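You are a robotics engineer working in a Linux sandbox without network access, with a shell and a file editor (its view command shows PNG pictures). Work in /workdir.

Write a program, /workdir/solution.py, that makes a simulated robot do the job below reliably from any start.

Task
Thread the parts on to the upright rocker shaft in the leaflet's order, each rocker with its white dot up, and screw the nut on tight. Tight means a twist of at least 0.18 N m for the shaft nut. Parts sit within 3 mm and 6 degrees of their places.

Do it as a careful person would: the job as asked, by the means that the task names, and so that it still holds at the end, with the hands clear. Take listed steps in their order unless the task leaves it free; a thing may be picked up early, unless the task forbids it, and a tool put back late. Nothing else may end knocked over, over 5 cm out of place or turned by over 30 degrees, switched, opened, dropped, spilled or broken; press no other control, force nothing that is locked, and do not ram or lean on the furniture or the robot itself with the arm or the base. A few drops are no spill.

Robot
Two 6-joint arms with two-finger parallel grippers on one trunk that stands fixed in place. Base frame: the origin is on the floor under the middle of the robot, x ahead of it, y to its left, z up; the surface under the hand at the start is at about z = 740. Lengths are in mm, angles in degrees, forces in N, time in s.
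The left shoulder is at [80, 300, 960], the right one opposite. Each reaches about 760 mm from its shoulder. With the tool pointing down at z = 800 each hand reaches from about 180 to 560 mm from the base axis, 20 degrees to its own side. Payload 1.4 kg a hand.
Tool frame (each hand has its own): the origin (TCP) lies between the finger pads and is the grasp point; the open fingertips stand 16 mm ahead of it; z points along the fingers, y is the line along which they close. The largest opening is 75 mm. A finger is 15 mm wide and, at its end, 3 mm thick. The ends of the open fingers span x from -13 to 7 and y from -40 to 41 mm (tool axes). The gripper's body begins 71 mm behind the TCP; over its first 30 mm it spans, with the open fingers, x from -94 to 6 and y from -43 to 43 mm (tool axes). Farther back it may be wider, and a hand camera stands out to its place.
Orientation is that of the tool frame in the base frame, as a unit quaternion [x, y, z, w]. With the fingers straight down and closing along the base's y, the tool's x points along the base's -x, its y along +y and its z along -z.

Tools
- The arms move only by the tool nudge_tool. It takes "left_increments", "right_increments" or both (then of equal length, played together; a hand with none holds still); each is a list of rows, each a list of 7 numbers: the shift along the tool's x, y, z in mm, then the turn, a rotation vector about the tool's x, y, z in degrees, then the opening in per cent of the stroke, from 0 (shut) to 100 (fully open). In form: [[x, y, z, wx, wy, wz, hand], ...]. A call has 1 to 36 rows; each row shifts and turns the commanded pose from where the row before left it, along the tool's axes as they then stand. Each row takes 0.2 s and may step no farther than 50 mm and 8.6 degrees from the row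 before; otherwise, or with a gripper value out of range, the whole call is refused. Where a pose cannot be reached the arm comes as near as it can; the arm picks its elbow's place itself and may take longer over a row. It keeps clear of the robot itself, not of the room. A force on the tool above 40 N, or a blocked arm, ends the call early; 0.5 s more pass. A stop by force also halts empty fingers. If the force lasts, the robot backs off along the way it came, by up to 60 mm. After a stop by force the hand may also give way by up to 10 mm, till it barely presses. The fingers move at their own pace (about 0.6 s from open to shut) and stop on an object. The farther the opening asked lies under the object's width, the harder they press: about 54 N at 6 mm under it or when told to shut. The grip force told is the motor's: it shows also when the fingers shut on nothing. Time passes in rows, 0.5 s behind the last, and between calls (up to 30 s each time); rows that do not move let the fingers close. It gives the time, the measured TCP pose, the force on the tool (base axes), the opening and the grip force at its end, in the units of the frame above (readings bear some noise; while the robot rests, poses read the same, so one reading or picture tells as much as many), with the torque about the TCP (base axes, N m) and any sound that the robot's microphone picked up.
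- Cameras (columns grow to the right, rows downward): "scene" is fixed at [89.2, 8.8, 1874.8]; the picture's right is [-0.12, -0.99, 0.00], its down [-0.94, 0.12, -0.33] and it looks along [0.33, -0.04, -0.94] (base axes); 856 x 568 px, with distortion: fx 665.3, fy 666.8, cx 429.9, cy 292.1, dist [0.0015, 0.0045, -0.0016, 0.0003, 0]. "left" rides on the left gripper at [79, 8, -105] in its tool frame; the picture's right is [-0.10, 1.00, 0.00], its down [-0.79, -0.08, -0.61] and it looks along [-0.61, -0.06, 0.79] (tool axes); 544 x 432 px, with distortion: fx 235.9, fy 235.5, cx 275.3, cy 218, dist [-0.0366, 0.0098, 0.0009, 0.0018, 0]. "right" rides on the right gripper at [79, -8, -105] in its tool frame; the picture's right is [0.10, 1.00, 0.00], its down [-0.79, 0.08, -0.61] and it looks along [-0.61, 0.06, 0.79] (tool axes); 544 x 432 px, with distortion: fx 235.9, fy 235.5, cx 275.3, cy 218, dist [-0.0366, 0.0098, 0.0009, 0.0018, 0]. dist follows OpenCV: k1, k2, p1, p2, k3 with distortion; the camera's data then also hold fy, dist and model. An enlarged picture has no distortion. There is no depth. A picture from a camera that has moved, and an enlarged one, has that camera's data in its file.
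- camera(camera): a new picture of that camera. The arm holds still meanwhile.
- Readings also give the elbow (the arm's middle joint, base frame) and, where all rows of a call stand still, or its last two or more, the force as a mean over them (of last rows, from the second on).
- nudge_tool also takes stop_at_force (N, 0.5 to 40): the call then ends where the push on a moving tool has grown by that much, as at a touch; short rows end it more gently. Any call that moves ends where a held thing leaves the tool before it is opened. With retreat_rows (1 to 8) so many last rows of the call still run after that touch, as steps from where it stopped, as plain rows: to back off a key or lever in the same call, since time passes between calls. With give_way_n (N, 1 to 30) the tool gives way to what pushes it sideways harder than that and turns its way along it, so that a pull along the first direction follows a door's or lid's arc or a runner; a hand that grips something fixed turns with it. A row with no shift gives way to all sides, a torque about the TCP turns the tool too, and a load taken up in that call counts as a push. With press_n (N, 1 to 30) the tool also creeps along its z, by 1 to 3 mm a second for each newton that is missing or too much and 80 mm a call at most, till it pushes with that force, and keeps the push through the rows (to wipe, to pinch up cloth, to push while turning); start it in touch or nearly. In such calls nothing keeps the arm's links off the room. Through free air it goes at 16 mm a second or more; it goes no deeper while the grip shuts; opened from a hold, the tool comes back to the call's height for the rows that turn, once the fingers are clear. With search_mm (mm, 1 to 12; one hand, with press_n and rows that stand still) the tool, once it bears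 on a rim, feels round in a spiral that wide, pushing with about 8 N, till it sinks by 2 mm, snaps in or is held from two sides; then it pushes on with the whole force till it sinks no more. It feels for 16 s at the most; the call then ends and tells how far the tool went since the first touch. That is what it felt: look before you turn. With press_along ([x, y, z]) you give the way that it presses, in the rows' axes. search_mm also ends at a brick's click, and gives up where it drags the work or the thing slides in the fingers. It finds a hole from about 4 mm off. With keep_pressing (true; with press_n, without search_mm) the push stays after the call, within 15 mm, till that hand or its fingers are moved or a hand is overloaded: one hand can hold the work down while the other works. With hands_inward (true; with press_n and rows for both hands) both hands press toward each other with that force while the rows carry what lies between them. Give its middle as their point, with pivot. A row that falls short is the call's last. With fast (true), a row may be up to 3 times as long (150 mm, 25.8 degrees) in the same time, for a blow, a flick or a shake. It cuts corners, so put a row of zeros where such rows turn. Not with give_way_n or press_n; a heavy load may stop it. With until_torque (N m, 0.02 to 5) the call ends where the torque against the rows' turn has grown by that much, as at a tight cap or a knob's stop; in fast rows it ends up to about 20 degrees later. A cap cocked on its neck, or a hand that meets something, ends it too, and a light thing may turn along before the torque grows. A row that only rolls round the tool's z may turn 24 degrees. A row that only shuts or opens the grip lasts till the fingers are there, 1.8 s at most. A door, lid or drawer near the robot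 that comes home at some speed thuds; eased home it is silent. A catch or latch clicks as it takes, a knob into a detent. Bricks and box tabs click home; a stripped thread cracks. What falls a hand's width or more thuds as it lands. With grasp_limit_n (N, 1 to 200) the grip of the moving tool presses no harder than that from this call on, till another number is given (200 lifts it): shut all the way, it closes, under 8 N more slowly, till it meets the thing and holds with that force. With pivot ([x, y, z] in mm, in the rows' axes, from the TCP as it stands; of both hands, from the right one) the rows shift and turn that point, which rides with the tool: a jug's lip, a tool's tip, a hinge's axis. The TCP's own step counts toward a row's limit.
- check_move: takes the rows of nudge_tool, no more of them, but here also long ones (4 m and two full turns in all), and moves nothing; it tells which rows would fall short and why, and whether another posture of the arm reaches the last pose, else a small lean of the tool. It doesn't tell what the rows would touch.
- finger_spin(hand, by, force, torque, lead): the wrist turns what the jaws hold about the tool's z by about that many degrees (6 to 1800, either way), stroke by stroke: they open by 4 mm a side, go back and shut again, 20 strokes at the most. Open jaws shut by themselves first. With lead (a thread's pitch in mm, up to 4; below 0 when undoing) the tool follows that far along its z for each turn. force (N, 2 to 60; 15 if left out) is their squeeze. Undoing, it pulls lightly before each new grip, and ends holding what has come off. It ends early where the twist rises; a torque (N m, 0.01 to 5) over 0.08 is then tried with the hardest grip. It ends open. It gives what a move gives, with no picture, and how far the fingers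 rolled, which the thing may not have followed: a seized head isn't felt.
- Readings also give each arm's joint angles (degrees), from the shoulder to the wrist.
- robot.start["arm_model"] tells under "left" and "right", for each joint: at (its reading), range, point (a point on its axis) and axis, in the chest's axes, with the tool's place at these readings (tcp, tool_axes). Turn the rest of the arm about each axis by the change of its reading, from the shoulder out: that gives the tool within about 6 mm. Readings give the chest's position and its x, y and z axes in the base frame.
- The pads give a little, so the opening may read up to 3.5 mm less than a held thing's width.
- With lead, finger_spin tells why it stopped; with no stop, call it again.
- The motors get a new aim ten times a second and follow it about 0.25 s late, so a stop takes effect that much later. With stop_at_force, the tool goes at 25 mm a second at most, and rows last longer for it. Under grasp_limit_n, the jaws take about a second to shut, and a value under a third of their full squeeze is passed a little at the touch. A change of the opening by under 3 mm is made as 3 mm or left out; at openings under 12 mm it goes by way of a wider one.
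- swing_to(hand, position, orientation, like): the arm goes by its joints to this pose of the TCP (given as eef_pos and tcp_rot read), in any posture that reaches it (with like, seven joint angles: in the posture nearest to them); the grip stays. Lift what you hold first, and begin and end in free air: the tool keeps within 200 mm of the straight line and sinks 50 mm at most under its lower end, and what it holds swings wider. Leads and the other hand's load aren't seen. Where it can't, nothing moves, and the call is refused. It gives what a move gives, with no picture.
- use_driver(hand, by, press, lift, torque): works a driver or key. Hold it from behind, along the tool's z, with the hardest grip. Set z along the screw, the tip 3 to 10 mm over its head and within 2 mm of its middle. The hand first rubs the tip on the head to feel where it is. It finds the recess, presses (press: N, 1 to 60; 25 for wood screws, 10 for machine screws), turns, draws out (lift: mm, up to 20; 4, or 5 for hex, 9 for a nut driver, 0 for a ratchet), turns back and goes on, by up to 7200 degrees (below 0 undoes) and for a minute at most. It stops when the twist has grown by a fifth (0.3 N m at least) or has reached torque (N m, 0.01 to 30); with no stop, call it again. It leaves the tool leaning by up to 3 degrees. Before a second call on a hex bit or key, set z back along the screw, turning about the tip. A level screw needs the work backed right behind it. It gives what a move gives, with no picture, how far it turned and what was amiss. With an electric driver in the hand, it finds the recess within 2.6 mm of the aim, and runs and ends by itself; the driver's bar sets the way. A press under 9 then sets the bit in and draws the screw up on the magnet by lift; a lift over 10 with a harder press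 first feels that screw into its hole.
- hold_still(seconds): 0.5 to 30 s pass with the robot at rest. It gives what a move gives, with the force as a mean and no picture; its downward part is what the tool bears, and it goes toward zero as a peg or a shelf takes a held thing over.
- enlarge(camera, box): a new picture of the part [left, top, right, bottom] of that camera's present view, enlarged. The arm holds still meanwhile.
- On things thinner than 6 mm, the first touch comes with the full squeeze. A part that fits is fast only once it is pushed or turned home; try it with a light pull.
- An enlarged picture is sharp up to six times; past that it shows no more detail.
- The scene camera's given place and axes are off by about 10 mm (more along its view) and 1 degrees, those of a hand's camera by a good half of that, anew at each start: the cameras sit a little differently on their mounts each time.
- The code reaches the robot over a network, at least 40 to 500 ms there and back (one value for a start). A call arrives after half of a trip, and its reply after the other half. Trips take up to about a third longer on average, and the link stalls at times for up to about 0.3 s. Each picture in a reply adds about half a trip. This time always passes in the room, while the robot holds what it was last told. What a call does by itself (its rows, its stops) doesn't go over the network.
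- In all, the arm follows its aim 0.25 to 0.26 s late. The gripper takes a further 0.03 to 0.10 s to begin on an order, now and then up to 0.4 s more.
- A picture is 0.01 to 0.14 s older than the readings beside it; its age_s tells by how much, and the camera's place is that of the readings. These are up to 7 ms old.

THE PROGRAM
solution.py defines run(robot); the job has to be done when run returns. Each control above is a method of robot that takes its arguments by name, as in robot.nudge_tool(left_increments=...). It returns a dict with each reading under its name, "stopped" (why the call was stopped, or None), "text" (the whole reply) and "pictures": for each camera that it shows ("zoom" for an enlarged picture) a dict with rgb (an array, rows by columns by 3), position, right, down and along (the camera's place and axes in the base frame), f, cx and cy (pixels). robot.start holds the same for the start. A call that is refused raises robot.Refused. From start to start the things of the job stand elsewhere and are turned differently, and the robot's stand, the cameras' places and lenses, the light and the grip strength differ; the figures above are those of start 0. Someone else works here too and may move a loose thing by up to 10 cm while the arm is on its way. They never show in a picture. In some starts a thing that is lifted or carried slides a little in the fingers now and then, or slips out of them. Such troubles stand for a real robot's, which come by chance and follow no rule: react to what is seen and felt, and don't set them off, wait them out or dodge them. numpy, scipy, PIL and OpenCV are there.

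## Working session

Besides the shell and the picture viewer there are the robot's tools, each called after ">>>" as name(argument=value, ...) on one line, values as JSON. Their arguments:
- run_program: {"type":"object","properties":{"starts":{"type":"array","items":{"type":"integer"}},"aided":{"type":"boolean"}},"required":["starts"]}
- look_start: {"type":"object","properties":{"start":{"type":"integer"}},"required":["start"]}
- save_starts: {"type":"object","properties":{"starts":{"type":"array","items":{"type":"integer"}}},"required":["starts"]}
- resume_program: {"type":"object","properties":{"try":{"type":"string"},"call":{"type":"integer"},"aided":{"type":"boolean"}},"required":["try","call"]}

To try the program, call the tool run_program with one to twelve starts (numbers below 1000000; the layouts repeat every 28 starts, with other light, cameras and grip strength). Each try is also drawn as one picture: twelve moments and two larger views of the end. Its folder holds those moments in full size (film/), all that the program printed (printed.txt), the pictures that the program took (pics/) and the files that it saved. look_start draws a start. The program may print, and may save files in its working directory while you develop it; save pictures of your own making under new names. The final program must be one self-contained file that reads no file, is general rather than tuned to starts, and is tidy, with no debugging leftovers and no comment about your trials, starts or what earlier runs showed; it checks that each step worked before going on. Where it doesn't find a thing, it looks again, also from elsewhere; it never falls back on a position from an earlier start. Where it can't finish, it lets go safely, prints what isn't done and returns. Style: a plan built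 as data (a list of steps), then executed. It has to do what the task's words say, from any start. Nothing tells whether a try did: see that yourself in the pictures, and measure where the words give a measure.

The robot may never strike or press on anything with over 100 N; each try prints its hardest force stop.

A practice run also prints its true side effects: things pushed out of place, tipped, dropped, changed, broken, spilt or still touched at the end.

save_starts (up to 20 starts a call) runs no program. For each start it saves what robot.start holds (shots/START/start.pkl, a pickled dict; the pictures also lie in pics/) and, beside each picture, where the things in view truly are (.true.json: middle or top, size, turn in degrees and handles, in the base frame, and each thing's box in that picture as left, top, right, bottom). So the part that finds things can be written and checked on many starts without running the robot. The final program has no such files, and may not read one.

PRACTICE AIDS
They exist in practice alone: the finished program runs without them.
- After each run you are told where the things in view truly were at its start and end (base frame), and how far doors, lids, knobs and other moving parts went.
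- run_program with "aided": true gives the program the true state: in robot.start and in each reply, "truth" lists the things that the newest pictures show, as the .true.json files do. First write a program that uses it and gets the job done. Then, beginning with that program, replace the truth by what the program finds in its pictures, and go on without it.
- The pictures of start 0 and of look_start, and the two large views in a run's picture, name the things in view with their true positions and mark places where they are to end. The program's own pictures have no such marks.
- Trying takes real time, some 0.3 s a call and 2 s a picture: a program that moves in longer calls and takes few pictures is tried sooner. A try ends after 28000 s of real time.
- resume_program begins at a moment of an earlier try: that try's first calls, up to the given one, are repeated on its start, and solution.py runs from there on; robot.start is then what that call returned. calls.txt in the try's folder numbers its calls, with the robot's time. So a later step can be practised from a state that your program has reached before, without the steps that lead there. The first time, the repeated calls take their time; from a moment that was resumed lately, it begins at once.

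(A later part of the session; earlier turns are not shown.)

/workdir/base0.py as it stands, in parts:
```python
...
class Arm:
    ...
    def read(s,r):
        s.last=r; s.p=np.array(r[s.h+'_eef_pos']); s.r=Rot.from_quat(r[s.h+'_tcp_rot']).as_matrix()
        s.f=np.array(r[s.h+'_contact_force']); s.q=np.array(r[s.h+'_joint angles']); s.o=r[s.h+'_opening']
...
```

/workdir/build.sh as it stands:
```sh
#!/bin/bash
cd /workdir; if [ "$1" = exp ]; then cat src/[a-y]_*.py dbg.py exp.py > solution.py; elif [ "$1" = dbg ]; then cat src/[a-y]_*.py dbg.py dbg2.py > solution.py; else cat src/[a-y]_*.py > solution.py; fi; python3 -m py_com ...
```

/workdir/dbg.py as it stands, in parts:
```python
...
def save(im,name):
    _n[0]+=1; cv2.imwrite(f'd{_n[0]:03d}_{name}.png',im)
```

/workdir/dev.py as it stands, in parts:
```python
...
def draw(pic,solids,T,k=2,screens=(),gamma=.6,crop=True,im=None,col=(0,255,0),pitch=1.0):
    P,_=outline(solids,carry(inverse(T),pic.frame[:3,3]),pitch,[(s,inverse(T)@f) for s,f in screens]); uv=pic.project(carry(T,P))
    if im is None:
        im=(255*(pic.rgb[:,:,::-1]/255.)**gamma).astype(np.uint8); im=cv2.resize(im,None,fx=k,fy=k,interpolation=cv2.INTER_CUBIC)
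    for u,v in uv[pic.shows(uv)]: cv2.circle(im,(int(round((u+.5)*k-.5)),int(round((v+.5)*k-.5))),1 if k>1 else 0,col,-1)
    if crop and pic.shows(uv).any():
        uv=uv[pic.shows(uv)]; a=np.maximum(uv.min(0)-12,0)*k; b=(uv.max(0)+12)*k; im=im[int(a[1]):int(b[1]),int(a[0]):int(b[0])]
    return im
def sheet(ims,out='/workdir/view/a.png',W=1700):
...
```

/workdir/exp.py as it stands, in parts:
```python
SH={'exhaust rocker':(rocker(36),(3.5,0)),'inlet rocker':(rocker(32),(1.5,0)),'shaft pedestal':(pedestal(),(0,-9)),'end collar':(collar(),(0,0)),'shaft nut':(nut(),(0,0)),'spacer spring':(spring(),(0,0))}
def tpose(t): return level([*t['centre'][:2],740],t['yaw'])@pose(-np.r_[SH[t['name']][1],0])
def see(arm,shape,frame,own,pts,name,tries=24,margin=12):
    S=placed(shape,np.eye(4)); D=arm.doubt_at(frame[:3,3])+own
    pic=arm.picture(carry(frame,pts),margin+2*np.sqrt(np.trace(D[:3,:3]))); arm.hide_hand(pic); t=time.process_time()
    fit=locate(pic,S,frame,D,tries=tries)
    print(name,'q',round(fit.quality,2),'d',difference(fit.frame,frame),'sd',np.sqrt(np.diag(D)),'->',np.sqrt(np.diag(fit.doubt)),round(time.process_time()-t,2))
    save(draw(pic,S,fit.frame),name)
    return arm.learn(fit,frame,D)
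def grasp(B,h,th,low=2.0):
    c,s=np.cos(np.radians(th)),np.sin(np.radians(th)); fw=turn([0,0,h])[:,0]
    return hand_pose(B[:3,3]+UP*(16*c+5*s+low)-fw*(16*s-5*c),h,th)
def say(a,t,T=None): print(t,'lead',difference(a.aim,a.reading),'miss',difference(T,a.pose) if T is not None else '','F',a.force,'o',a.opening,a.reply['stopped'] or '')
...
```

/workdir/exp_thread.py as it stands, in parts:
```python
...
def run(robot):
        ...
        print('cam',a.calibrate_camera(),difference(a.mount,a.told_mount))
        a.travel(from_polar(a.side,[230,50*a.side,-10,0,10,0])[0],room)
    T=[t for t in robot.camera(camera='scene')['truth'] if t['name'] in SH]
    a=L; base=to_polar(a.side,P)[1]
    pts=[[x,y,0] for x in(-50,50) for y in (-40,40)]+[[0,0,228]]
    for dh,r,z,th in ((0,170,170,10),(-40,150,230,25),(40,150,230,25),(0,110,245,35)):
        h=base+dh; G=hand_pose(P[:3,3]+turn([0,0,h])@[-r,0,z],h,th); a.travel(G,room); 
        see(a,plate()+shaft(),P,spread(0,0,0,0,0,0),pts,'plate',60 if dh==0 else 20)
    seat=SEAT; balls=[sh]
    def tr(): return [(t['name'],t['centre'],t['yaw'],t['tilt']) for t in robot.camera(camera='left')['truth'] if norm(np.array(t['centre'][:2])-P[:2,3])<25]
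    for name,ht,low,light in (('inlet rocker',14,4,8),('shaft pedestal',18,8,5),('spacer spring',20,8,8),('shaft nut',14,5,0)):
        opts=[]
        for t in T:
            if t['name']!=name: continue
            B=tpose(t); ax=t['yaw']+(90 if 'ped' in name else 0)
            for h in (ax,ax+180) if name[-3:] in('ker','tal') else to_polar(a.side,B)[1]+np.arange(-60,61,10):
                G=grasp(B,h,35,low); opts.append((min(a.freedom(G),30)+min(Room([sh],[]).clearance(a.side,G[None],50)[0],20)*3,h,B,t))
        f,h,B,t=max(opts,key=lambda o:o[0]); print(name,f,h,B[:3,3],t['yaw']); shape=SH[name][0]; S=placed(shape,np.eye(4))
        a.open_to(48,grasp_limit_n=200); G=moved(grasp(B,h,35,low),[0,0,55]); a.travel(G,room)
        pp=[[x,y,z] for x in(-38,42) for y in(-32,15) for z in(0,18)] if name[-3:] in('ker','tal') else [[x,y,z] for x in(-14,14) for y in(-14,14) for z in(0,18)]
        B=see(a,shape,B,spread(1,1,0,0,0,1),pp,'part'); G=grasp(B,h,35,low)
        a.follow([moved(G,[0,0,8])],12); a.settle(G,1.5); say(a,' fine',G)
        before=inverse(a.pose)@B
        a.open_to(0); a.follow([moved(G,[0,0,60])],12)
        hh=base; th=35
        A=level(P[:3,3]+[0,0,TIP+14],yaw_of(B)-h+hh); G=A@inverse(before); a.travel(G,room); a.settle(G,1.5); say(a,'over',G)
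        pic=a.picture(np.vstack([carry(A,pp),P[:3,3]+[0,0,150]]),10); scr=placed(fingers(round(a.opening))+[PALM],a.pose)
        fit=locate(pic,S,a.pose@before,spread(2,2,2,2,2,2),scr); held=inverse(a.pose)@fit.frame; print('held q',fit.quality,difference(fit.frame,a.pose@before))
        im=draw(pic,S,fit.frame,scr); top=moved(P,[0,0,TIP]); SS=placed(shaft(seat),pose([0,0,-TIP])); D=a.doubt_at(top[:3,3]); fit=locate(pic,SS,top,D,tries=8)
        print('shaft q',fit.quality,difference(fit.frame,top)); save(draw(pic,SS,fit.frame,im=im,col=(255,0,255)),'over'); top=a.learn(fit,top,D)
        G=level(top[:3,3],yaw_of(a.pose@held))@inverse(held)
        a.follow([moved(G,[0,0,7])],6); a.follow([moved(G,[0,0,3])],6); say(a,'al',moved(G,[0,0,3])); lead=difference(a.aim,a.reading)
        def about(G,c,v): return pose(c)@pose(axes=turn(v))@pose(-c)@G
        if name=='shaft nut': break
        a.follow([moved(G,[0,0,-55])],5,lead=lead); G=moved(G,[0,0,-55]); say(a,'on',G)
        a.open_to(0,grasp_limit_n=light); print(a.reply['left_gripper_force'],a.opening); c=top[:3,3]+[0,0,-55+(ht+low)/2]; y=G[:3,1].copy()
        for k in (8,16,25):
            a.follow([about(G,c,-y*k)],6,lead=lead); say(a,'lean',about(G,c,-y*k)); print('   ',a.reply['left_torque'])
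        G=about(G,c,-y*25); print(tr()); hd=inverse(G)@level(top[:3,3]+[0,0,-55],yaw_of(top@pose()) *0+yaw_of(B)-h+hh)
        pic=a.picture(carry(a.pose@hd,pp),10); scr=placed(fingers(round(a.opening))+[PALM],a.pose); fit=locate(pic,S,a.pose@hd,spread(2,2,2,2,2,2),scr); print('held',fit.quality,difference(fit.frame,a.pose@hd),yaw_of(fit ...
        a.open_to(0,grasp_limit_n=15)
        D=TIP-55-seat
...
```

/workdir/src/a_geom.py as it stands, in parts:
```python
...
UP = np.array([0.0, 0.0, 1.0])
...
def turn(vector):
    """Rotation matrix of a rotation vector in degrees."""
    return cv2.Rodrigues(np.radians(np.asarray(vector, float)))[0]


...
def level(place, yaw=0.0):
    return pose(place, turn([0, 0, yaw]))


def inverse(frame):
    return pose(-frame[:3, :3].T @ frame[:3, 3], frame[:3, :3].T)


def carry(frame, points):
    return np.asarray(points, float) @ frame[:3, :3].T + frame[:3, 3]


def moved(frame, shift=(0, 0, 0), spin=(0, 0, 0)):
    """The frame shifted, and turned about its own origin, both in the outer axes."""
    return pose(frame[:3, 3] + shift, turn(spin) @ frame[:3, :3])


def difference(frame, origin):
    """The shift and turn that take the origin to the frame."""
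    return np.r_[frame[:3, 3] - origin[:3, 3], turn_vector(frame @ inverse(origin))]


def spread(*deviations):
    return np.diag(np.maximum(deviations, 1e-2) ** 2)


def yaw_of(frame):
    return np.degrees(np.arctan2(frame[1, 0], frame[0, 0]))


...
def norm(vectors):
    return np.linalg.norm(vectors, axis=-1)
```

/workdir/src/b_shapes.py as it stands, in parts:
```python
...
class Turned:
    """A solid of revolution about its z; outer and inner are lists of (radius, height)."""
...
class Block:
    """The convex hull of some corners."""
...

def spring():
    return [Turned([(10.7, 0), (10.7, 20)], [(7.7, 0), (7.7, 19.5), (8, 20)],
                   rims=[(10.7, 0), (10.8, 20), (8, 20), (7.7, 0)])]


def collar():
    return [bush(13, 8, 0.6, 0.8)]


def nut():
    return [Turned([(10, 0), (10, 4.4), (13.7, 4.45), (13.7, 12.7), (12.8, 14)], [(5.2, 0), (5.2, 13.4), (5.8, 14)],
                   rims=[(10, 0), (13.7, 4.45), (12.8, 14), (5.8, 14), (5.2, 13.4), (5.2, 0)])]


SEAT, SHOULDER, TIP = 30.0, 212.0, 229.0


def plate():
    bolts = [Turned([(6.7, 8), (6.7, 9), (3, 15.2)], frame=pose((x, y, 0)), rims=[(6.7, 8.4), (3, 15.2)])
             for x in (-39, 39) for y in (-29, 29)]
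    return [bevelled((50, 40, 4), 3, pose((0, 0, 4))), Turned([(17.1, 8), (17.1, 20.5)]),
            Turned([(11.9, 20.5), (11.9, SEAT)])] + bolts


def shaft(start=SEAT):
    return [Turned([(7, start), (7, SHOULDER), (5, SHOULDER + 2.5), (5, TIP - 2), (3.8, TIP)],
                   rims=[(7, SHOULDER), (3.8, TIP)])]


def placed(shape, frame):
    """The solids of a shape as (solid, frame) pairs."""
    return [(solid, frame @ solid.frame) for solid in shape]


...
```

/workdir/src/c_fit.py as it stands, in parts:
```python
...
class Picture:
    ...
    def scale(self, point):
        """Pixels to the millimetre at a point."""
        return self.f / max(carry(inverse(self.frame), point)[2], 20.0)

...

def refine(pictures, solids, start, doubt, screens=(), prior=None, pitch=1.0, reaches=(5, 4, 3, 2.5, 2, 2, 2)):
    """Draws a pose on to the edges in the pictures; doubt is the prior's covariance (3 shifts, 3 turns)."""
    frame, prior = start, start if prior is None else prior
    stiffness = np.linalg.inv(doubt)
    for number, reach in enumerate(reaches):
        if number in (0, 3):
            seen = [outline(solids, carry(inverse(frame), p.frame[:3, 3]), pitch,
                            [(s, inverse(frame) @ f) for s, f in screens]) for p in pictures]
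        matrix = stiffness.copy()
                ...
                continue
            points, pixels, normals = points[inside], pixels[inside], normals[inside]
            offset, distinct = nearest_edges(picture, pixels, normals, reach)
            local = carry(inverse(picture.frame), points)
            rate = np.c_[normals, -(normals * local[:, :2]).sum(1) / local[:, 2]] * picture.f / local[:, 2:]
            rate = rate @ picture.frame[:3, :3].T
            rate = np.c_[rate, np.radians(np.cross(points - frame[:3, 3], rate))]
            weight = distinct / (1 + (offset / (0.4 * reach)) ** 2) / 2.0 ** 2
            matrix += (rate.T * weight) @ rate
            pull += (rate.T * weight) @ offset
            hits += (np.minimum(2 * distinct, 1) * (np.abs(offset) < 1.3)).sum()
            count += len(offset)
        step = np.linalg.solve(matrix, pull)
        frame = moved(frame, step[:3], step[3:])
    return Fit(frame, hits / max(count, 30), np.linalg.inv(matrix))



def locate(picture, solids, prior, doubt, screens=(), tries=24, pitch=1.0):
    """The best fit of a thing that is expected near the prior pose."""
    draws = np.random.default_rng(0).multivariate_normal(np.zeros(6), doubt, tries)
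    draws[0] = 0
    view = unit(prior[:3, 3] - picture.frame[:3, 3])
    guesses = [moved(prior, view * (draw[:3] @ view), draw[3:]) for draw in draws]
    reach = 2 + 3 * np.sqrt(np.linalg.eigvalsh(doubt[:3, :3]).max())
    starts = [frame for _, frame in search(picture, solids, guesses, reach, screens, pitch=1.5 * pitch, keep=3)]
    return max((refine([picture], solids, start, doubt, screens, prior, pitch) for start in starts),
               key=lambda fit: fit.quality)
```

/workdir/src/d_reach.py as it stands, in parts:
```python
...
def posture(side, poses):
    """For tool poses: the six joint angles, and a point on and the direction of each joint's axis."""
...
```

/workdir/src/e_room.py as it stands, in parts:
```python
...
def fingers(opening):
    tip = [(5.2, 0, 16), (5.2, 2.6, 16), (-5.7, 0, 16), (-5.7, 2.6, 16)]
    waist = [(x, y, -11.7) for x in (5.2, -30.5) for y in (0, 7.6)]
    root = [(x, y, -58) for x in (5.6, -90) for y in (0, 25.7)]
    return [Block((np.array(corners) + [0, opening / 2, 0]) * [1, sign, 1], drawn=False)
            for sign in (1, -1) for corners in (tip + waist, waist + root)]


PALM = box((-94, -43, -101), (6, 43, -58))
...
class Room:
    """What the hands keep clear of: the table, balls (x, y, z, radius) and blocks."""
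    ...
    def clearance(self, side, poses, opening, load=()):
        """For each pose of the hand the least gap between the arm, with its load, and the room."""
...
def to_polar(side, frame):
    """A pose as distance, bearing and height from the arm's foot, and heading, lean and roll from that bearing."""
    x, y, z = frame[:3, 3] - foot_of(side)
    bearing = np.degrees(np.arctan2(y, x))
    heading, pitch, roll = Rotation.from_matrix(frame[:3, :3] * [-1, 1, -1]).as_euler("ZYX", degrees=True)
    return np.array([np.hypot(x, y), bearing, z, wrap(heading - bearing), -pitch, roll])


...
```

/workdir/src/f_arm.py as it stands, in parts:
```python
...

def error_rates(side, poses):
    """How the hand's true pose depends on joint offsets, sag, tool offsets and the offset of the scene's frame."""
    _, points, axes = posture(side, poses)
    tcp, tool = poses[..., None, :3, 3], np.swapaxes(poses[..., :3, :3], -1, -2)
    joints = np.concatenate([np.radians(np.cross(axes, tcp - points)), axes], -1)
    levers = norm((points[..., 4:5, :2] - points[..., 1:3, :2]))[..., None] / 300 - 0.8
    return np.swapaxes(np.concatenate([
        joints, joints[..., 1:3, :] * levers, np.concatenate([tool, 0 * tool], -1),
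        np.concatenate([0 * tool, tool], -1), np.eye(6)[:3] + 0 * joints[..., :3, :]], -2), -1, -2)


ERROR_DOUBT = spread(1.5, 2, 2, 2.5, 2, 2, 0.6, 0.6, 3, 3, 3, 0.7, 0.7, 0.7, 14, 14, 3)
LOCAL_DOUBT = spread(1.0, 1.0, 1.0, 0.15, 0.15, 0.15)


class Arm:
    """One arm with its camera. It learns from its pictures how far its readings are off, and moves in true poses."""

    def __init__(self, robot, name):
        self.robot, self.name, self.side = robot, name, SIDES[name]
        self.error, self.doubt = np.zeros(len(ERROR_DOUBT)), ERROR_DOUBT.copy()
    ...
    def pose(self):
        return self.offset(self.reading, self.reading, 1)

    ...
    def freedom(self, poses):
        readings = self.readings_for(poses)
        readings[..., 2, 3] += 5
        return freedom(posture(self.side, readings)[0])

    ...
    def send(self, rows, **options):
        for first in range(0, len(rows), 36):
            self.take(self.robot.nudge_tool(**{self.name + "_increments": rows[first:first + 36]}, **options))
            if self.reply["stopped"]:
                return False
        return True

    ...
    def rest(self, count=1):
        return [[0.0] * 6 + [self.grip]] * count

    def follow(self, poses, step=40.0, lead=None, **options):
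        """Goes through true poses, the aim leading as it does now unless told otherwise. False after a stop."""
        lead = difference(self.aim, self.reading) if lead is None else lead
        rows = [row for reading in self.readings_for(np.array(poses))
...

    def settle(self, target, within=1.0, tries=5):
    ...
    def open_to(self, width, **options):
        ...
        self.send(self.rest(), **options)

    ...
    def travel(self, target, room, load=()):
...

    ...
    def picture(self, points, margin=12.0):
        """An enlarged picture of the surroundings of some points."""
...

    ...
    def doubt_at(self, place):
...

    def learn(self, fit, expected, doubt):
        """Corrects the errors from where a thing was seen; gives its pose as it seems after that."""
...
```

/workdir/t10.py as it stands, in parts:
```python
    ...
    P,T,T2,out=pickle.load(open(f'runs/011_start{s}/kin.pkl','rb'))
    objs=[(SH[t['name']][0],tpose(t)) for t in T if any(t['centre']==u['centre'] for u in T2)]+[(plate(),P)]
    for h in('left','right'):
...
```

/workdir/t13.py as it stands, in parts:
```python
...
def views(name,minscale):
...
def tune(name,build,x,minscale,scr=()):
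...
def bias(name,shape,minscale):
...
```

View /workdir/view/a.png

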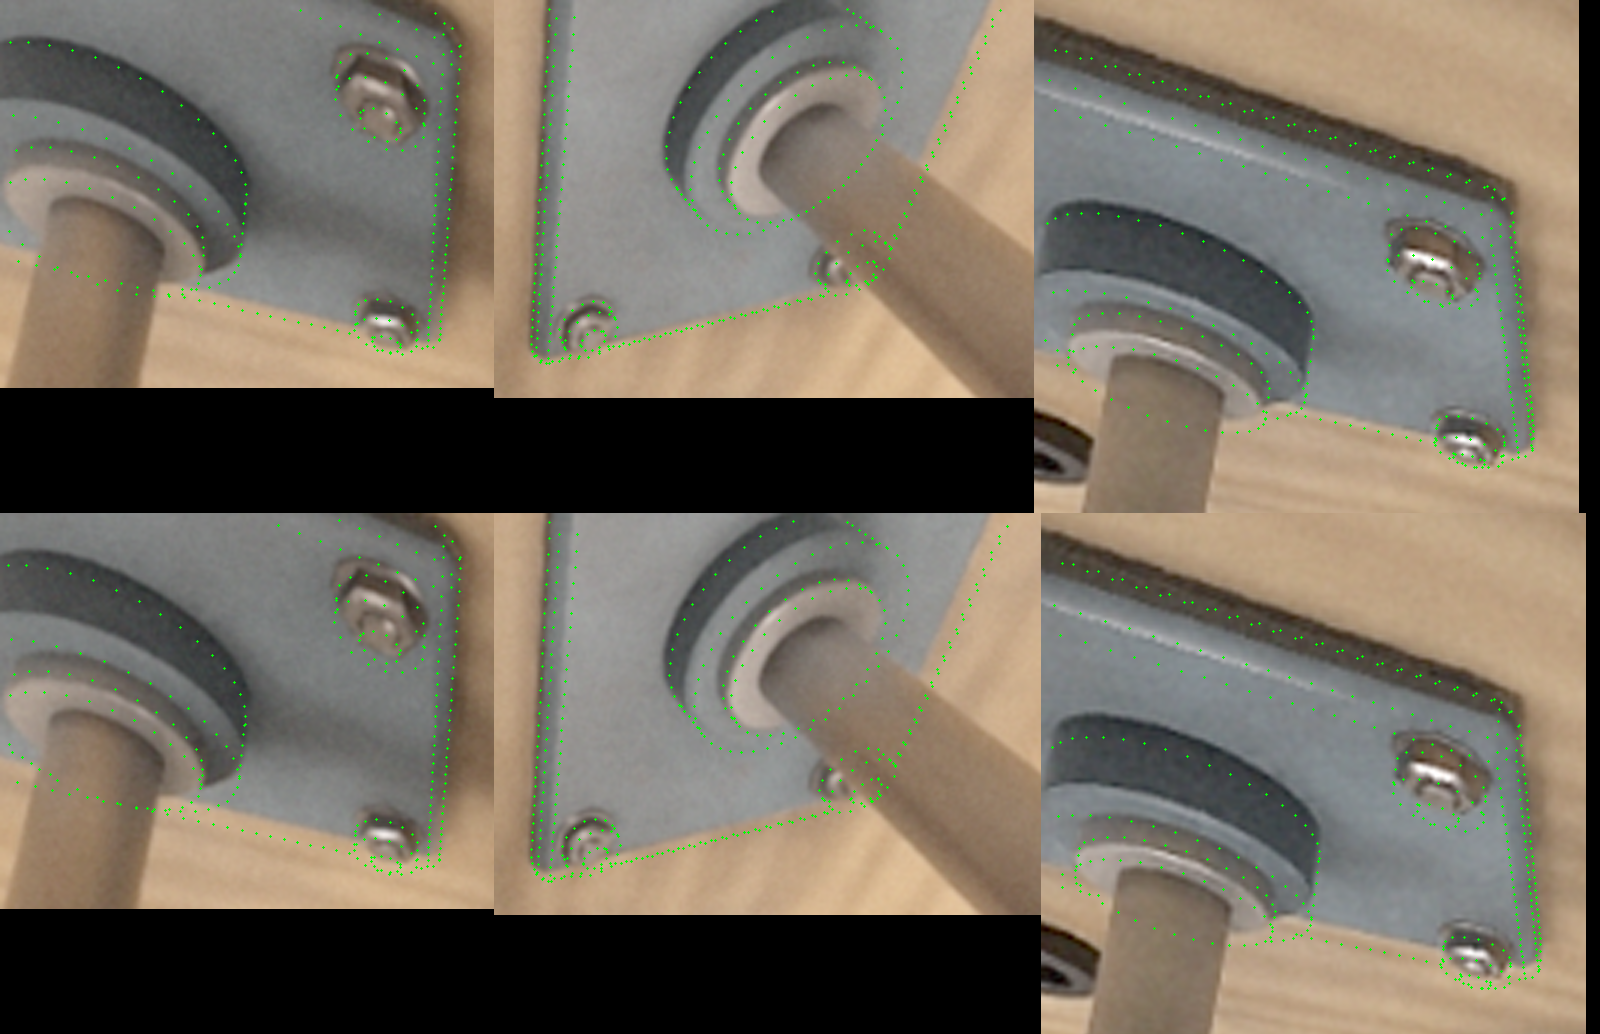

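```bash
cd /workdir && python3 - <<'E'
s=open('src/b_shapes.py').read()
a=s.index('def spring():'); b=s.index('def placed(')
s=s[:a]+'''def spring():
    return [Turned([(10.65, 0.4), (10.65, 19.5)], [(7.5, 0.4), (7.5, 19.5)])]


def collar():
    return [Turned([(12.9, 0.2), (12.9, 7.8)], [(7.5, 0.2), (7.5, 7.8)])]


def nut():
    return [Turned([(10.25, 0), (10.25, 4), (14.25, 4.05), (14.25, 12.7), (13.55, 14)], [(5.4, 0), (5.4, 13.5)],
                   rims=[(10.25, 0), (14.25, 4.05), (13.55, 14), (5.4, 13.5), (5.4, 0)])]


SEAT, SHOULDER, TIP = 30.0, 214.0, 231.0


def plate():
    bolts = [Turned([(5.8, 10), (5.8, 15.8), (2.8, 15.9), (2.8, 18.5)], frame=pose((x, y, 0)),
                    rims=[(5.8, 10), (5.8, 15.8), (2.8, 18.5)]) for x in (-39, 39) for y in (-29, 29)]
    slab = Block([(x * (50 - inset), y * (40 - inset), z) for x in (1, -1) for y in (1, -1)
                  for inset, z in ((0, 0), (0, 7.5), (2.5, 10))])
    return [slab, Turned([(17, 10), (17, 23.5)]), Turned([(11.9, 23.5), (11.9, SEAT)])] + bolts


def shaft(start=SEAT):
    return [Turned([(6.95, start), (6.95, SHOULDER), (4.75, SHOULDER + 2.3), (4.75, TIP - 2.3), (3.8, TIP)],
                   rims=[(6.95, SHOULDER), (3.8, TIP)])]


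'''+s[b:]
open('src/b_shapes.py','w').write(s)
E
sed -i 's/+\[(plate(),P)\]/+[(plate(),P)]*(len(sys.argv)>9)/' t10.py
(python3 t10.py 2 12) > o1.txt 2>&1 & (python3 t10.py 14) > o2.txt 2>&1; wait
cat > t14.py <<'E'
from t13 import *
def plp(a,b,h,bv,hv,z0,r1,h1,r2,h2,bx,by,rb,hb,hc): return [Block([(x*(a-i),y*(b-i),z) for x in(1,-1) for y in(1,-1) for i,z in((0,z0),(0,hv),(bv,h))]),Turned([(r1,h),(r1,h1)]),Turned([(r2,h1),(r2,h2)])]+[Turned([(rb,h),(rb,hb),(2.8,hb+.1),(2.8,hc)],frame=pose((x,y,0)),rims=[(rb,h),(rb,hb),(2.8,hc)]) for x in(-bx,bx) for y in(-by,by)]
tune('plate',plp,[50,40,10,2.5,7.5,0,17,23.5,11.9,30,39,29,5.8,15.8,18.5],1.,placed(shaft(),I)); bias('plate',plate(),1.)
for n in SH: bias(n,SH[n][0],1.5)
tune('shaft',shp,[7,214,4.75,2.3,231,3.8,2.3],1.1)
V=sorted(views('plate',1.),key=lambda v:-v[0].scale(v[2])); ims=[]
for pic,F,c in V[:6]:
    k=int(round(4.5/pic.scale(c))); f=refine([pic],placed(plate(),I),F,spread(1,1,1,.3,.3,.3)); print(f.quality,difference(f.frame,F)); ims.append(draw(pic,placed(plate(),I),f.frame,k=k,pitch=2.5))
sheet(ims,W=1600)
E
python3 t14.py; python3 t11.py | grep -v '\[ *-\?[0-9.]* .*\]\]\|^ \[\|^\[\['
```

```text
plate 21 [49.82 39.73 10.3   2.48  7.39  0.48 16.83 23.3  11.65 29.41 38.81 28.86  5.84 15.63 18.41] sd [0.06 0.06 0.18 0.05 0.18 0.19 0.04 0.18 0.05 0.18 0.06 0.06 0.07 0.18 0.2 ]
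plate 21 depth bias % 0.69 sd 0.48
exhaust rocker 22 depth bias % -0.18 sd 0.38
inlet rocker 26 depth bias % -0.09 sd 0.44
shaft pedestal 28 depth bias % -0.17 sd 0.39
end collar 2 depth bias % 0.12 sd 0.13
shaft nut 6 depth bias % -0.53 sd 0.51
spacer spring 11 depth bias % -0.28 sd 0.52
shaft 15 [  6.84 213.47   4.65   2.43 230.48   3.58   2.66] sd [0.03 0.2  0.07 0.34 0.21 0.25 0.54]
0.6879655584796392 [ 1.42 -0.32 -1.33 -0.14  0.23  0.01]
0.7979704291971667 [ 0.25  0.91 -1.8  -0.05  0.11  0.07]
0.7497634305150234 [ 0.29 -0.38 -0.58  0.02  0.02  0.08]
0.6347286704692104 [ 0.26 -0.54 -0.26  0.01  0.04  0.09]
0.671970041240826 [ 1.35  0.11 -0.89  0.15 -0.03 -0.05]
0.7475680620201743 [ 1.4   0.17 -0.52  0.08 -0.01  0.  ]
joints tool world lever [0.97 1.14 1.19 0.36 0.26 0.25]
joints tool world tilt [1.08 1.16 0.82 0.27 0.22 0.21]
joints tool world tilt sag [0.95 1.07 0.69 0.24 0.22 0.22]
joints tool world gain [1.12 1.08 1.24 0.37 0.26 0.26]
joints tool world harm [1.09 1.1  1.3  0.38 0.27 0.27]
joints tool world sag len [0.93 1.1  1.21 0.36 0.26 0.25]
joints tool world sag skew [0.97 1.11 1.22 0.36 0.27 0.22]
joints tool world sag lash [0.9  0.97 1.24 0.35 0.27 0.23]
joints tool world sag gain [1.02 1.12 1.24 0.36 0.27 0.26]
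joints tool world sag tilt gain lash [0.75 0.78 0.68 0.24 0.23 0.19]
joints tool world sag tilt gain lash len skew harm [0.62 0.77 0.65 0.26 0.25 0.19]
```

View /workdir/view/a.png

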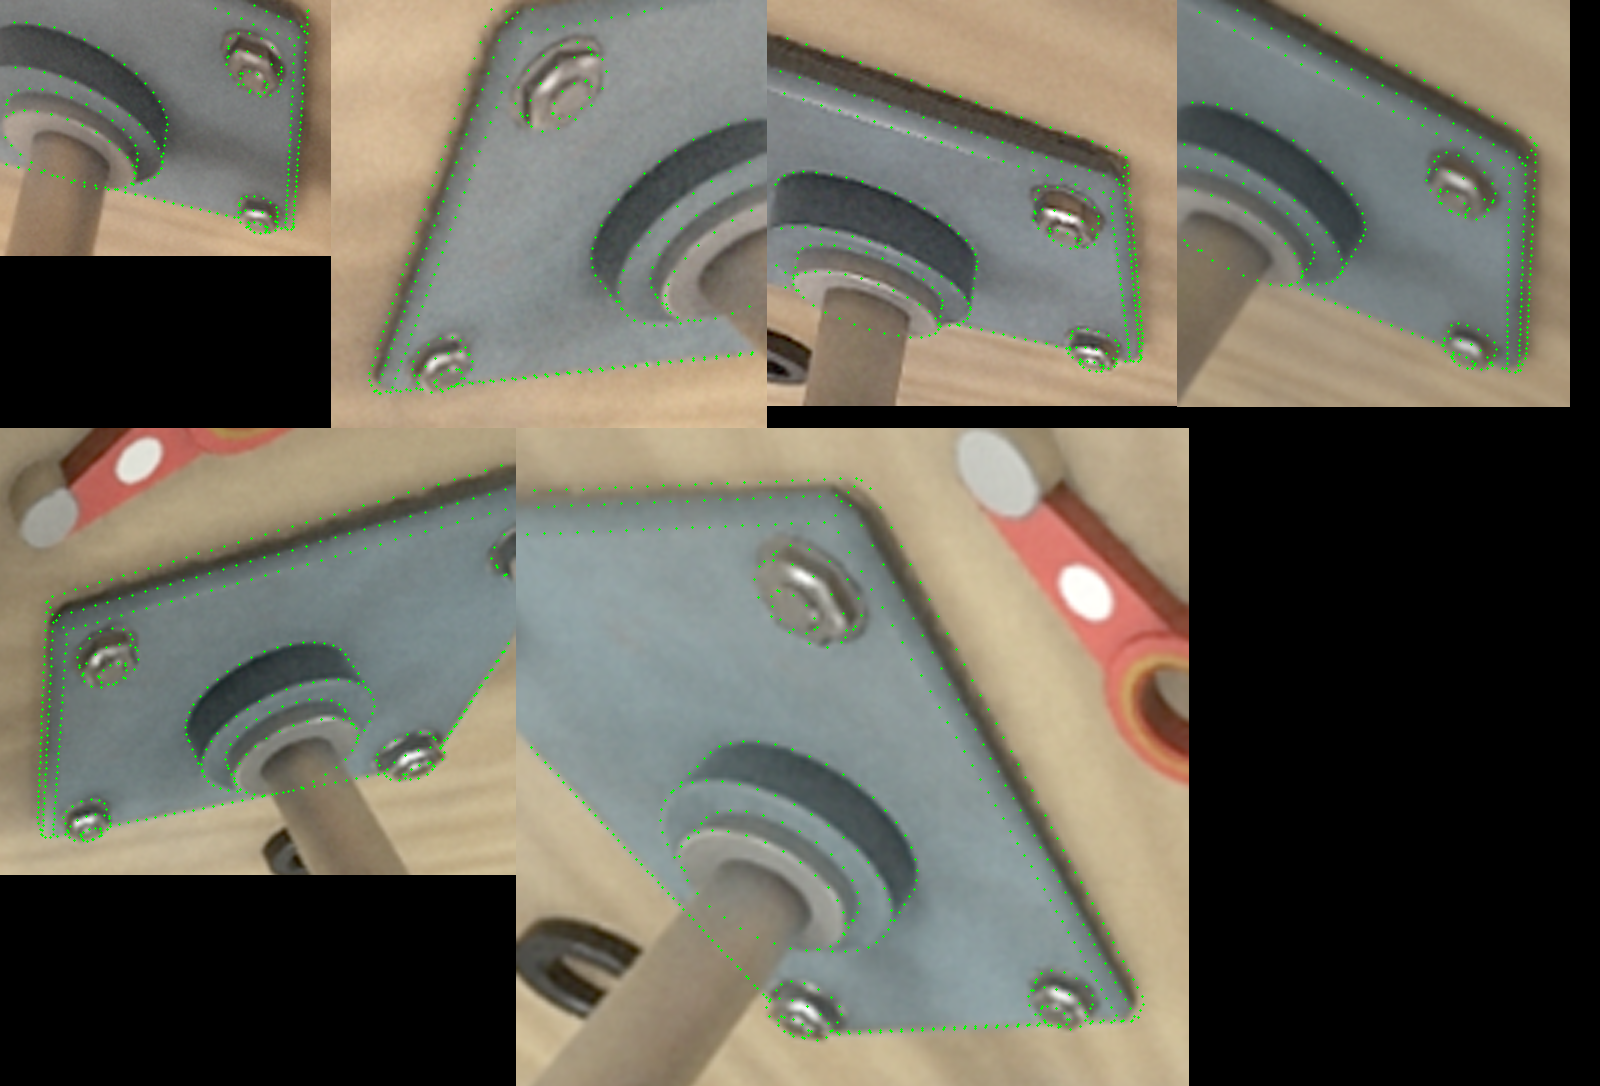

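```bash
cd /workdir && python3 - <<'E'
s=open('src/b_shapes.py').read()
s=s.replace("SEAT, SHOULDER, TIP = 30.0, 214.0, 231.0","SEAT, SHOULDER, TIP = 30.0, 213.7, 230.7")
a=s.index('def plate():'); b=s.index('def placed(')
s=s[:a]+'''def plate():
    bolts = [Turned([(5.8, 10.3), (5.8, 15.7), (2.8, 15.8), (2.8, 18.5)], frame=pose((x, y, 0)),
                    rims=[(5.8, 10.3), (5.8, 15.7), (2.8, 18.5)]) for x in (-38.9, 38.9) for y in (-28.9, 28.9)]
    slab = Block([(x * (49.8 - inset), y * (39.8 - inset), z) for x in (1, -1) for y in (1, -1)
                  for inset, z in ((0, 0.5), (0, 7.5), (2.5, 10.3))])
    return [slab, Turned([(16.85, 10.3), (16.85, 23.5)]), Turned([(11.7, 23.5), (11.7, 29.6)])] + bolts


def shaft(start=SEAT):
    return [Turned([(6.92, start), (6.92, SHOULDER), (4.7, SHOULDER + 2.4), (4.7, TIP - 2.5), (3.7, TIP)],
                   rims=[(6.92, SHOULDER), (3.7, TIP)])]


'''+s[b:]
s=s.replace("(14.25, 4.05), (14.25, 12.7), (13.55, 14)], [(5.4","(14.3, 4.05), (14.3, 12.7), (13.6, 14)], [(5.4").replace("(14.25, 4.05), (13.55, 14), (5.4","(14.3, 4.05), (13.6, 14), (5.4")
open('src/b_shapes.py','w').write(s)

s=open('src/c_fit.py').read()
s=s.replace('''            matrix += (rate.T * weight) @ rate
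            pull += (rate.T * weight) @ offset
''','''            known = (rate.T * weight) @ rate
            soften = np.linalg.inv(np.eye(6) + known @ least_doubt(picture, frame))
            matrix += soften @ known
            pull += soften @ (rate.T * weight) @ offset
''')
s=s.replace('''def refine(''','''def least_doubt(picture, frame):
    """What one picture leaves open however sharp it is; that is most along the line of sight."""
    sight = 0.008 * np.r_[frame[:3, 3] - picture.frame[:3, 3], 0, 0, 0]
    return spread(0.25, 0.25, 0.25, 0.3, 0.3, 0.3) + np.outer(sight, sight)


def refine(''')
s=s.replace('''def locate(picture, solids, prior, doubt, screens=(), tries=24, pitch=1.0):''','''def locate(picture, solids, prior, doubt, screens=(), tries=24, pitch=1.0):''')
open('src/c_fit.py','w').write(s)

s=open('src/f_arm.py').read()
a=s.index('def error_rates'); b=s.index('LOCAL_DOUBT =')
s=s[:a]+'''def error_rates(side, poses):
    """How the hand's true pose depends on errors of the joints, the arm's stand and the tool, and on sag."""
    _, points, axes = posture(side, poses)
    tcp, tool = poses[..., None, :3, 3], np.swapaxes(poses[..., :3, :3], -1, -2)
    stand = np.eye(3) + 0 * tool

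    def turns(about, through):
        return np.concatenate([np.radians(np.cross(about, tcp - through)), about], -1)

    def shifts(along):
        return np.concatenate([along, 0 * along], -1)

    levers = ((points[..., 4:5, :] - points[..., 1:4, :]) * np.cross(axes[..., 1:4, :], UP)).sum(-1) / 300
    sag = turns(axes, points)[..., 1:4, :] * (levers - [0.9, 0.6, 0.1])[..., None]
    return np.swapaxes(np.concatenate([turns(axes, points), sag, shifts(tool), turns(tool, tcp), shifts(stand),
                                       turns(stand[..., :2, :], points[..., :1, :])], -2), -1, -2)


ERROR_DOUBT = spread(1.5, 1.5, 1.5, 2.5, 2, 2, 0.6, 0.6, 1.5, 3, 2, 3, 0.6, 0.6, 0.6, 16, 14, 5, 0.8, 0.8)
'''+s[b:]
s=s.replace("LOCAL_DOUBT = spread(1.0, 1.0, 1.0, 0.15, 0.15, 0.15)","LOCAL_DOUBT = spread(1.0, 1.0, 0.8, 0.2, 0.2, 0.2)")
open('src/f_arm.py','w').write(s)

s=open('exp_thread.py').read()
i=s.index("    seat=SEAT")
s=s[:i]+'''    def tr(): return [(t['name'],t['centre'],t['yaw'],t['tilt']) for t in robot.camera(camera='left')['truth'] if norm(np.array(t['centre'][:2])-P[:2,3])<25]
    def about(G,c,v): return pose(c)@pose(axes=turn(v))@pose(-c)@G
    name,low='shaft nut',5; t=[t for t in T if t['name']==name][0]; B=tpose(t); opts=[]
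    for h in to_polar(a.side,B)[1]+np.arange(-60,61,10):
        G=grasp(B,h,35,low); opts.append((min(a.freedom(G),30)+min(Room([sh],[]).clearance(a.side,G[None],50)[0],20)*3,h))
    f,h=max(opts); shape=SH[name][0]; S=placed(shape,np.eye(4)); pp=[[x,y,z] for x in(-14,14) for y in(-14,14) for z in(0,18)]
    a.open_to(48,grasp_limit_n=200); G=moved(grasp(B,h,35,low),[0,0,55]); a.travel(G,room)
    B=see(a,shape,B,spread(3,3,0,0,0,1),pp,'part'); G=grasp(B,h,35,low); a.follow([moved(G,[0,0,10])],12,lead=a.droop)
    B=see(a,shape,B,spread(1,1,1,0,0,1),pp,'part'); G=grasp(B,h,35,low)
    a.settle(G,1.5); say(a,' fine',G); before=inverse(a.pose)@B
    a.open_to(0); a.follow([moved(G,[0,0,60])],12,lead=a.droop); hh=base
    A=level(P[:3,3]+[0,0,TIP+24],yaw_of(B)-h+hh); G=A@inverse(before); a.travel(G,room); a.follow([moved(G,[0,0,-14])],8,lead=a.droop); say(a,'over',G)
    pic=a.picture(np.vstack([carry(A,pp),P[:3,3]+[0,0,170]]),10); scr=placed(fingers(round(a.opening))+[PALM],a.pose)
    fit=locate(pic,S,a.pose@before,spread(2,2,2,2,2,2),scr); held=inverse(a.pose)@fit.frame; print('held q',fit.quality,difference(fit.frame,a.pose@before))
    im=draw(pic,S,fit.frame,scr); top=moved(P,[0,0,TIP]); SS=placed(shaft(),pose([0,0,-TIP])); D=a.doubt_at(top[:3,3]); fit=locate(pic,SS,top,D,tries=8)
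    print('shaft q',fit.quality,difference(fit.frame,top)); save(draw(pic,SS,fit.frame,im=im,col=(255,0,255)),'over'); top=a.learn(fit,top,D)
    G=level(top[:3,3],yaw_of(a.pose@held))@inverse(held)
    for d in (5,2,0,-2,-4):
        a.follow([moved(G,[0,0,d])],3); say(a,f'nut {d}',moved(G,[0,0,d]))
    print(tr()); save(draw(a.picture([a.pose[:3,3]],25),S,np.eye(4)),'nut')
    dn=(a.aim[:3,:3].T@-UP).tolist()
    a.send(a.rest(5),press_n=6,press_along=dn,search_mm=5); say(a,'search',G); print(a.reply['text'][:400]); print(tr()); a.aim=a.reading.copy()
    c=(a.pose@held)[:3,3]; G=a.pose; prev=0
    def arc(a0,a1,step=6):
        n=int(abs(a1-a0)/step)+1; v=a.aim[:3,:3].T@UP*(a1-a0)/n; return [[0,0,0,*v.tolist(),a.grip]]*n
    piv=held[:3,3].tolist()
    for k in range(9):
        a.send(arc(prev,-50)+a.rest(),pivot=piv,press_n=4,press_along=dn); print('stroke',k,a.pose[:3,3]+a.pose[:3,:3]@piv-c,'h',to_polar(1,a.pose)[3:],'F',a.force,a.reply['left_torque'],a.reply.get('heard'),a.reply['stopped'],a.opening)
        a.open_to(42); print('  ',tr()); a.send(arc(-50,50,8)+a.rest(),pivot=piv); print('   back',a.pose[:3,3]+a.pose[:3,:3]@piv-c); a.open_to(0,grasp_limit_n=25); prev=50
        if a.opening<20: break
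    save(draw(a.picture([a.pose[:3,3]],25),S,np.eye(4)),'nut')
'''
open('exp.py','w').write(s)
E
./build.sh exp
```

```text
(no output)
```

>>> run_program(starts=[2], aided=true)

```text
start 2: the program ran to its end; ended at 82 s after 40 calls; force stops 0; side effects: none; picture: runs/012_start2/film.png
truly, at the start (base frame, mm): inlet rocker middle [512.0, 92.0, 747.0], turned 135.0 degrees; shaft pedestal middle [320.0, 188.0, 749.0], turned -82.0 degrees; exhaust rocker middle [274.0, -207.0, 747.0], turned 136.0 degrees; spacer spring middle [309.0, 36.0, 750.0], turned -92.0 degrees; inlet rocker middle [639.0, 214.0, 747.0], turned -34.0 degrees; shaft pedestal middle [296.0, -109.0, 749.0], turned 145.0 degrees; exhaust rocker middle [454.0, -214.0, 747.0], turned -167.0 degrees; spacer spring middle [291.0, 265.0, 750.0], turned -9.0 degrees; inlet rocker middle [500.0, -68.0, 747.0], turned 6.0 degrees; shaft pedestal middle [429.0, 177.0, 749.0], turned 31.0 degrees; exhaust rocker middle [534.0, -235.0, 747.0], turned -89.0 degrees; end collar middle [500.0, -15.0, 744.0], turned -62.0 degrees; shaft nut middle [579.0, 0.0, 747.0], turned -127.0 degrees; new nozzle middle [435.0, -330.0, 767.0], turned 90.0 degrees; new spacer middle [345.0, -330.0, 746.0], turned 90.0 degrees; rusty spacer middle [535.0, -330.0, 746.0], turned 90.0 degrees
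truly, at the end (base frame, mm): inlet rocker middle [512.0, 92.0, 747.0], turned 135.0 degrees; shaft pedestal middle [320.0, 188.0, 749.0], turned -82.0 degrees; exhaust rocker middle [274.0, -207.0, 747.0], turned 136.0 degrees; spacer spring middle [309.0, 36.0, 750.0], turned -92.0 degrees; inlet rocker middle [639.0, 214.0, 747.0], turned -34.0 degrees; shaft pedestal middle [296.0, -109.0, 749.0], turned 145.0 degrees; exhaust rocker middle [454.0, -214.0, 747.0], turned -167.0 degrees; spacer spring middle [291.0, 265.0, 750.0], turned -9.0 degrees; inlet rocker middle [500.0, -68.0, 747.0], turned 6.0 degrees; exhaust rocker middle [534.0, -235.0, 747.0], turned -89.0 degrees; end collar middle [500.0, -15.0, 744.0], turned -62.0 degrees; shaft nut middle [405.0, 40.0, 971.0], turned 140.0 degrees; new spacer middle [345.0, -330.0, 746.0], turned 90.0 degrees; new nozzle middle [435.0, -330.0, 767.0], turned 90.0 degrees; scrap tray middle [405.0, -750.0, 755.0], turned -90.0 degrees; nozzle nut middle [555.0, -490.0, 765.0], turned 90.0 degrees
truly, parts that move: right spares cupboard door turns from 0 (shut) to 105 (open) degrees: 0 at the start, 0 to 0 on the way, 0 at the end
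 -2.36] sd [26.86 24.49 19.08  2.74  3.06  2.58] -> [1.86 1.49 2.31 0.39 0.44 0.4 ] 1.04
plate q 0.87 d [-2.9   0.99  0.73  0.06  0.29  0.06] sd [5.15 5.05 4.14 0.79 0.89 0.49] -> [0.42 1.62 1.76 0.3  0.27 0.27] 0.32
plate q 0.82 d [ 2.1   2.1   1.59  0.08  0.01 -0.03] sd [3.43 3.55 2.2  0.76 0.53 0.35] -> [1.49 0.27 1.54 0.27 0.29 0.24] 0.28
plate q 0.82 d [ 1.76 -0.15  1.05 -0.15 -0.16  0.07] sd [2.04 1.81 1.88 0.33 0.35 0.34] -> [0.9  0.71 1.27 0.23 0.23 0.24] 0.47
part q 0.94 d [-1.5  -3.6   2.45  0.02  0.04  0.02] sd [3.97 4.7  4.72 0.36 0.46 1.04] -> [0.71 0.96 0.95 0.29 0.31 1.04] 0.06
part q 0.89 d [ 0.13  0.38  0.1   0.06  0.05 -0.  ] sd [2.36 2.82 1.78 0.32 0.34 1.04] -> [0.66 0.85 0.6  0.25 0.27 1.04] 0.06
 fine lead [-3.85  0.06 -8.11  0.56  0.56  0.09] miss [ 0.05  0.83  1.05  0.2   0.07 -0.02] F [-0.6  0.3  0.9] o 47.9 
over lead [-0.19 -1.31  6.3  -0.76 -1.06 -0.01] miss [ 0.57 -0.07 19.4  -0.57 -0.76  0.22] F [ 3.9 -1.5  1.3] o 26.2 
held q 0.8815384048450968 [-0.18 -0.52 -0.22  0.18  0.12 -0.  ]
shaft q 0.8719768479471119 [-0.94 -0.72 -0.22 -0.01 -0.04  0.01]
nut 5 lead [ 0.02 -2.06  6.97 -0.86 -1.33 -0.06] miss [ 0.28 -0.41  0.73 -0.27 -0.37 -0.06] F [ 7.  -3.5  1.4] o 26.2 
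nut 2 lead [-0.01 -1.8   6.29 -0.86 -1.26 -0.06] miss [-0.01  0.26 -0.68  0.    0.07  0.01] F [ 4.  -2.1  1.3] o 26.2 
nut 0 lead [ 0.04 -1.76  6.01 -0.85 -1.19 -0.05] miss [ 0.06  0.04 -0.28  0.    0.07  0.01] F [ 2.6 -2.4  0.7] o 26.2 
nut -2 lead [ 0.07 -1.83  6.22 -0.85 -1.12 -0.05] miss [ 0.03 -0.08  0.21  0.    0.07  0.01] F [ 3.7 -0.3  1.7] o 26.2 
nut -4 lead [ 0.47 -2.32  7.44 -0.89 -1.18 -0.07] miss [ 0.38 -0.5   1.21 -0.04 -0.06 -0.02] F [ 3.3 -2.4  1. ] o 26.2 
[('shaft nut', [405.0, 40.0, 972.0], -114.0, 0)]
search lead [-1.63 -6.62 12.64  7.71  3.87  5.97] miss [-1.59 -5.77  9.68  8.44  4.99  6.14] F [-4.5 -1.8  9.6] o 26.2 
time: 70.6
left_eef_pos: [407.1, 49.0, 978.3]
left_tcp_rot: [0.349, 0.859, -0.161, 0.338]
left_contact_force: [-4.5, -1.8, 9.6]
left_mean force: [-2.23, -1.53, 7.3]
left_torque: [0.17, -0.34, -0.17]
left_opening: 26.2
left_gripper_force: 50.3
left_joint angles: [32.7, 6.0, 0.0, 106.8, 24.1, 79.8, -7.4]
left_elbow: [100.1, 274.1, 1223.1]
right_eef_pos: [210.6, -478.8, 949.2]
right_tcp_rot: [0.422, 
[('shaft nut', [405.0, 40.0, 972.0], -120.0, 0)]
stroke 0 [-1.07  0.4  -0.52] h [-52.21  45.88  -4.78] F [-6.  -4.4  7.5] [-0.1, -0.33, 0.05] None None 26.2
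   [('shaft nut', [405.0, 40.0, 971.0], -167.0, 0)]
   back [ -6.07  54.14 -42.4 ]
```

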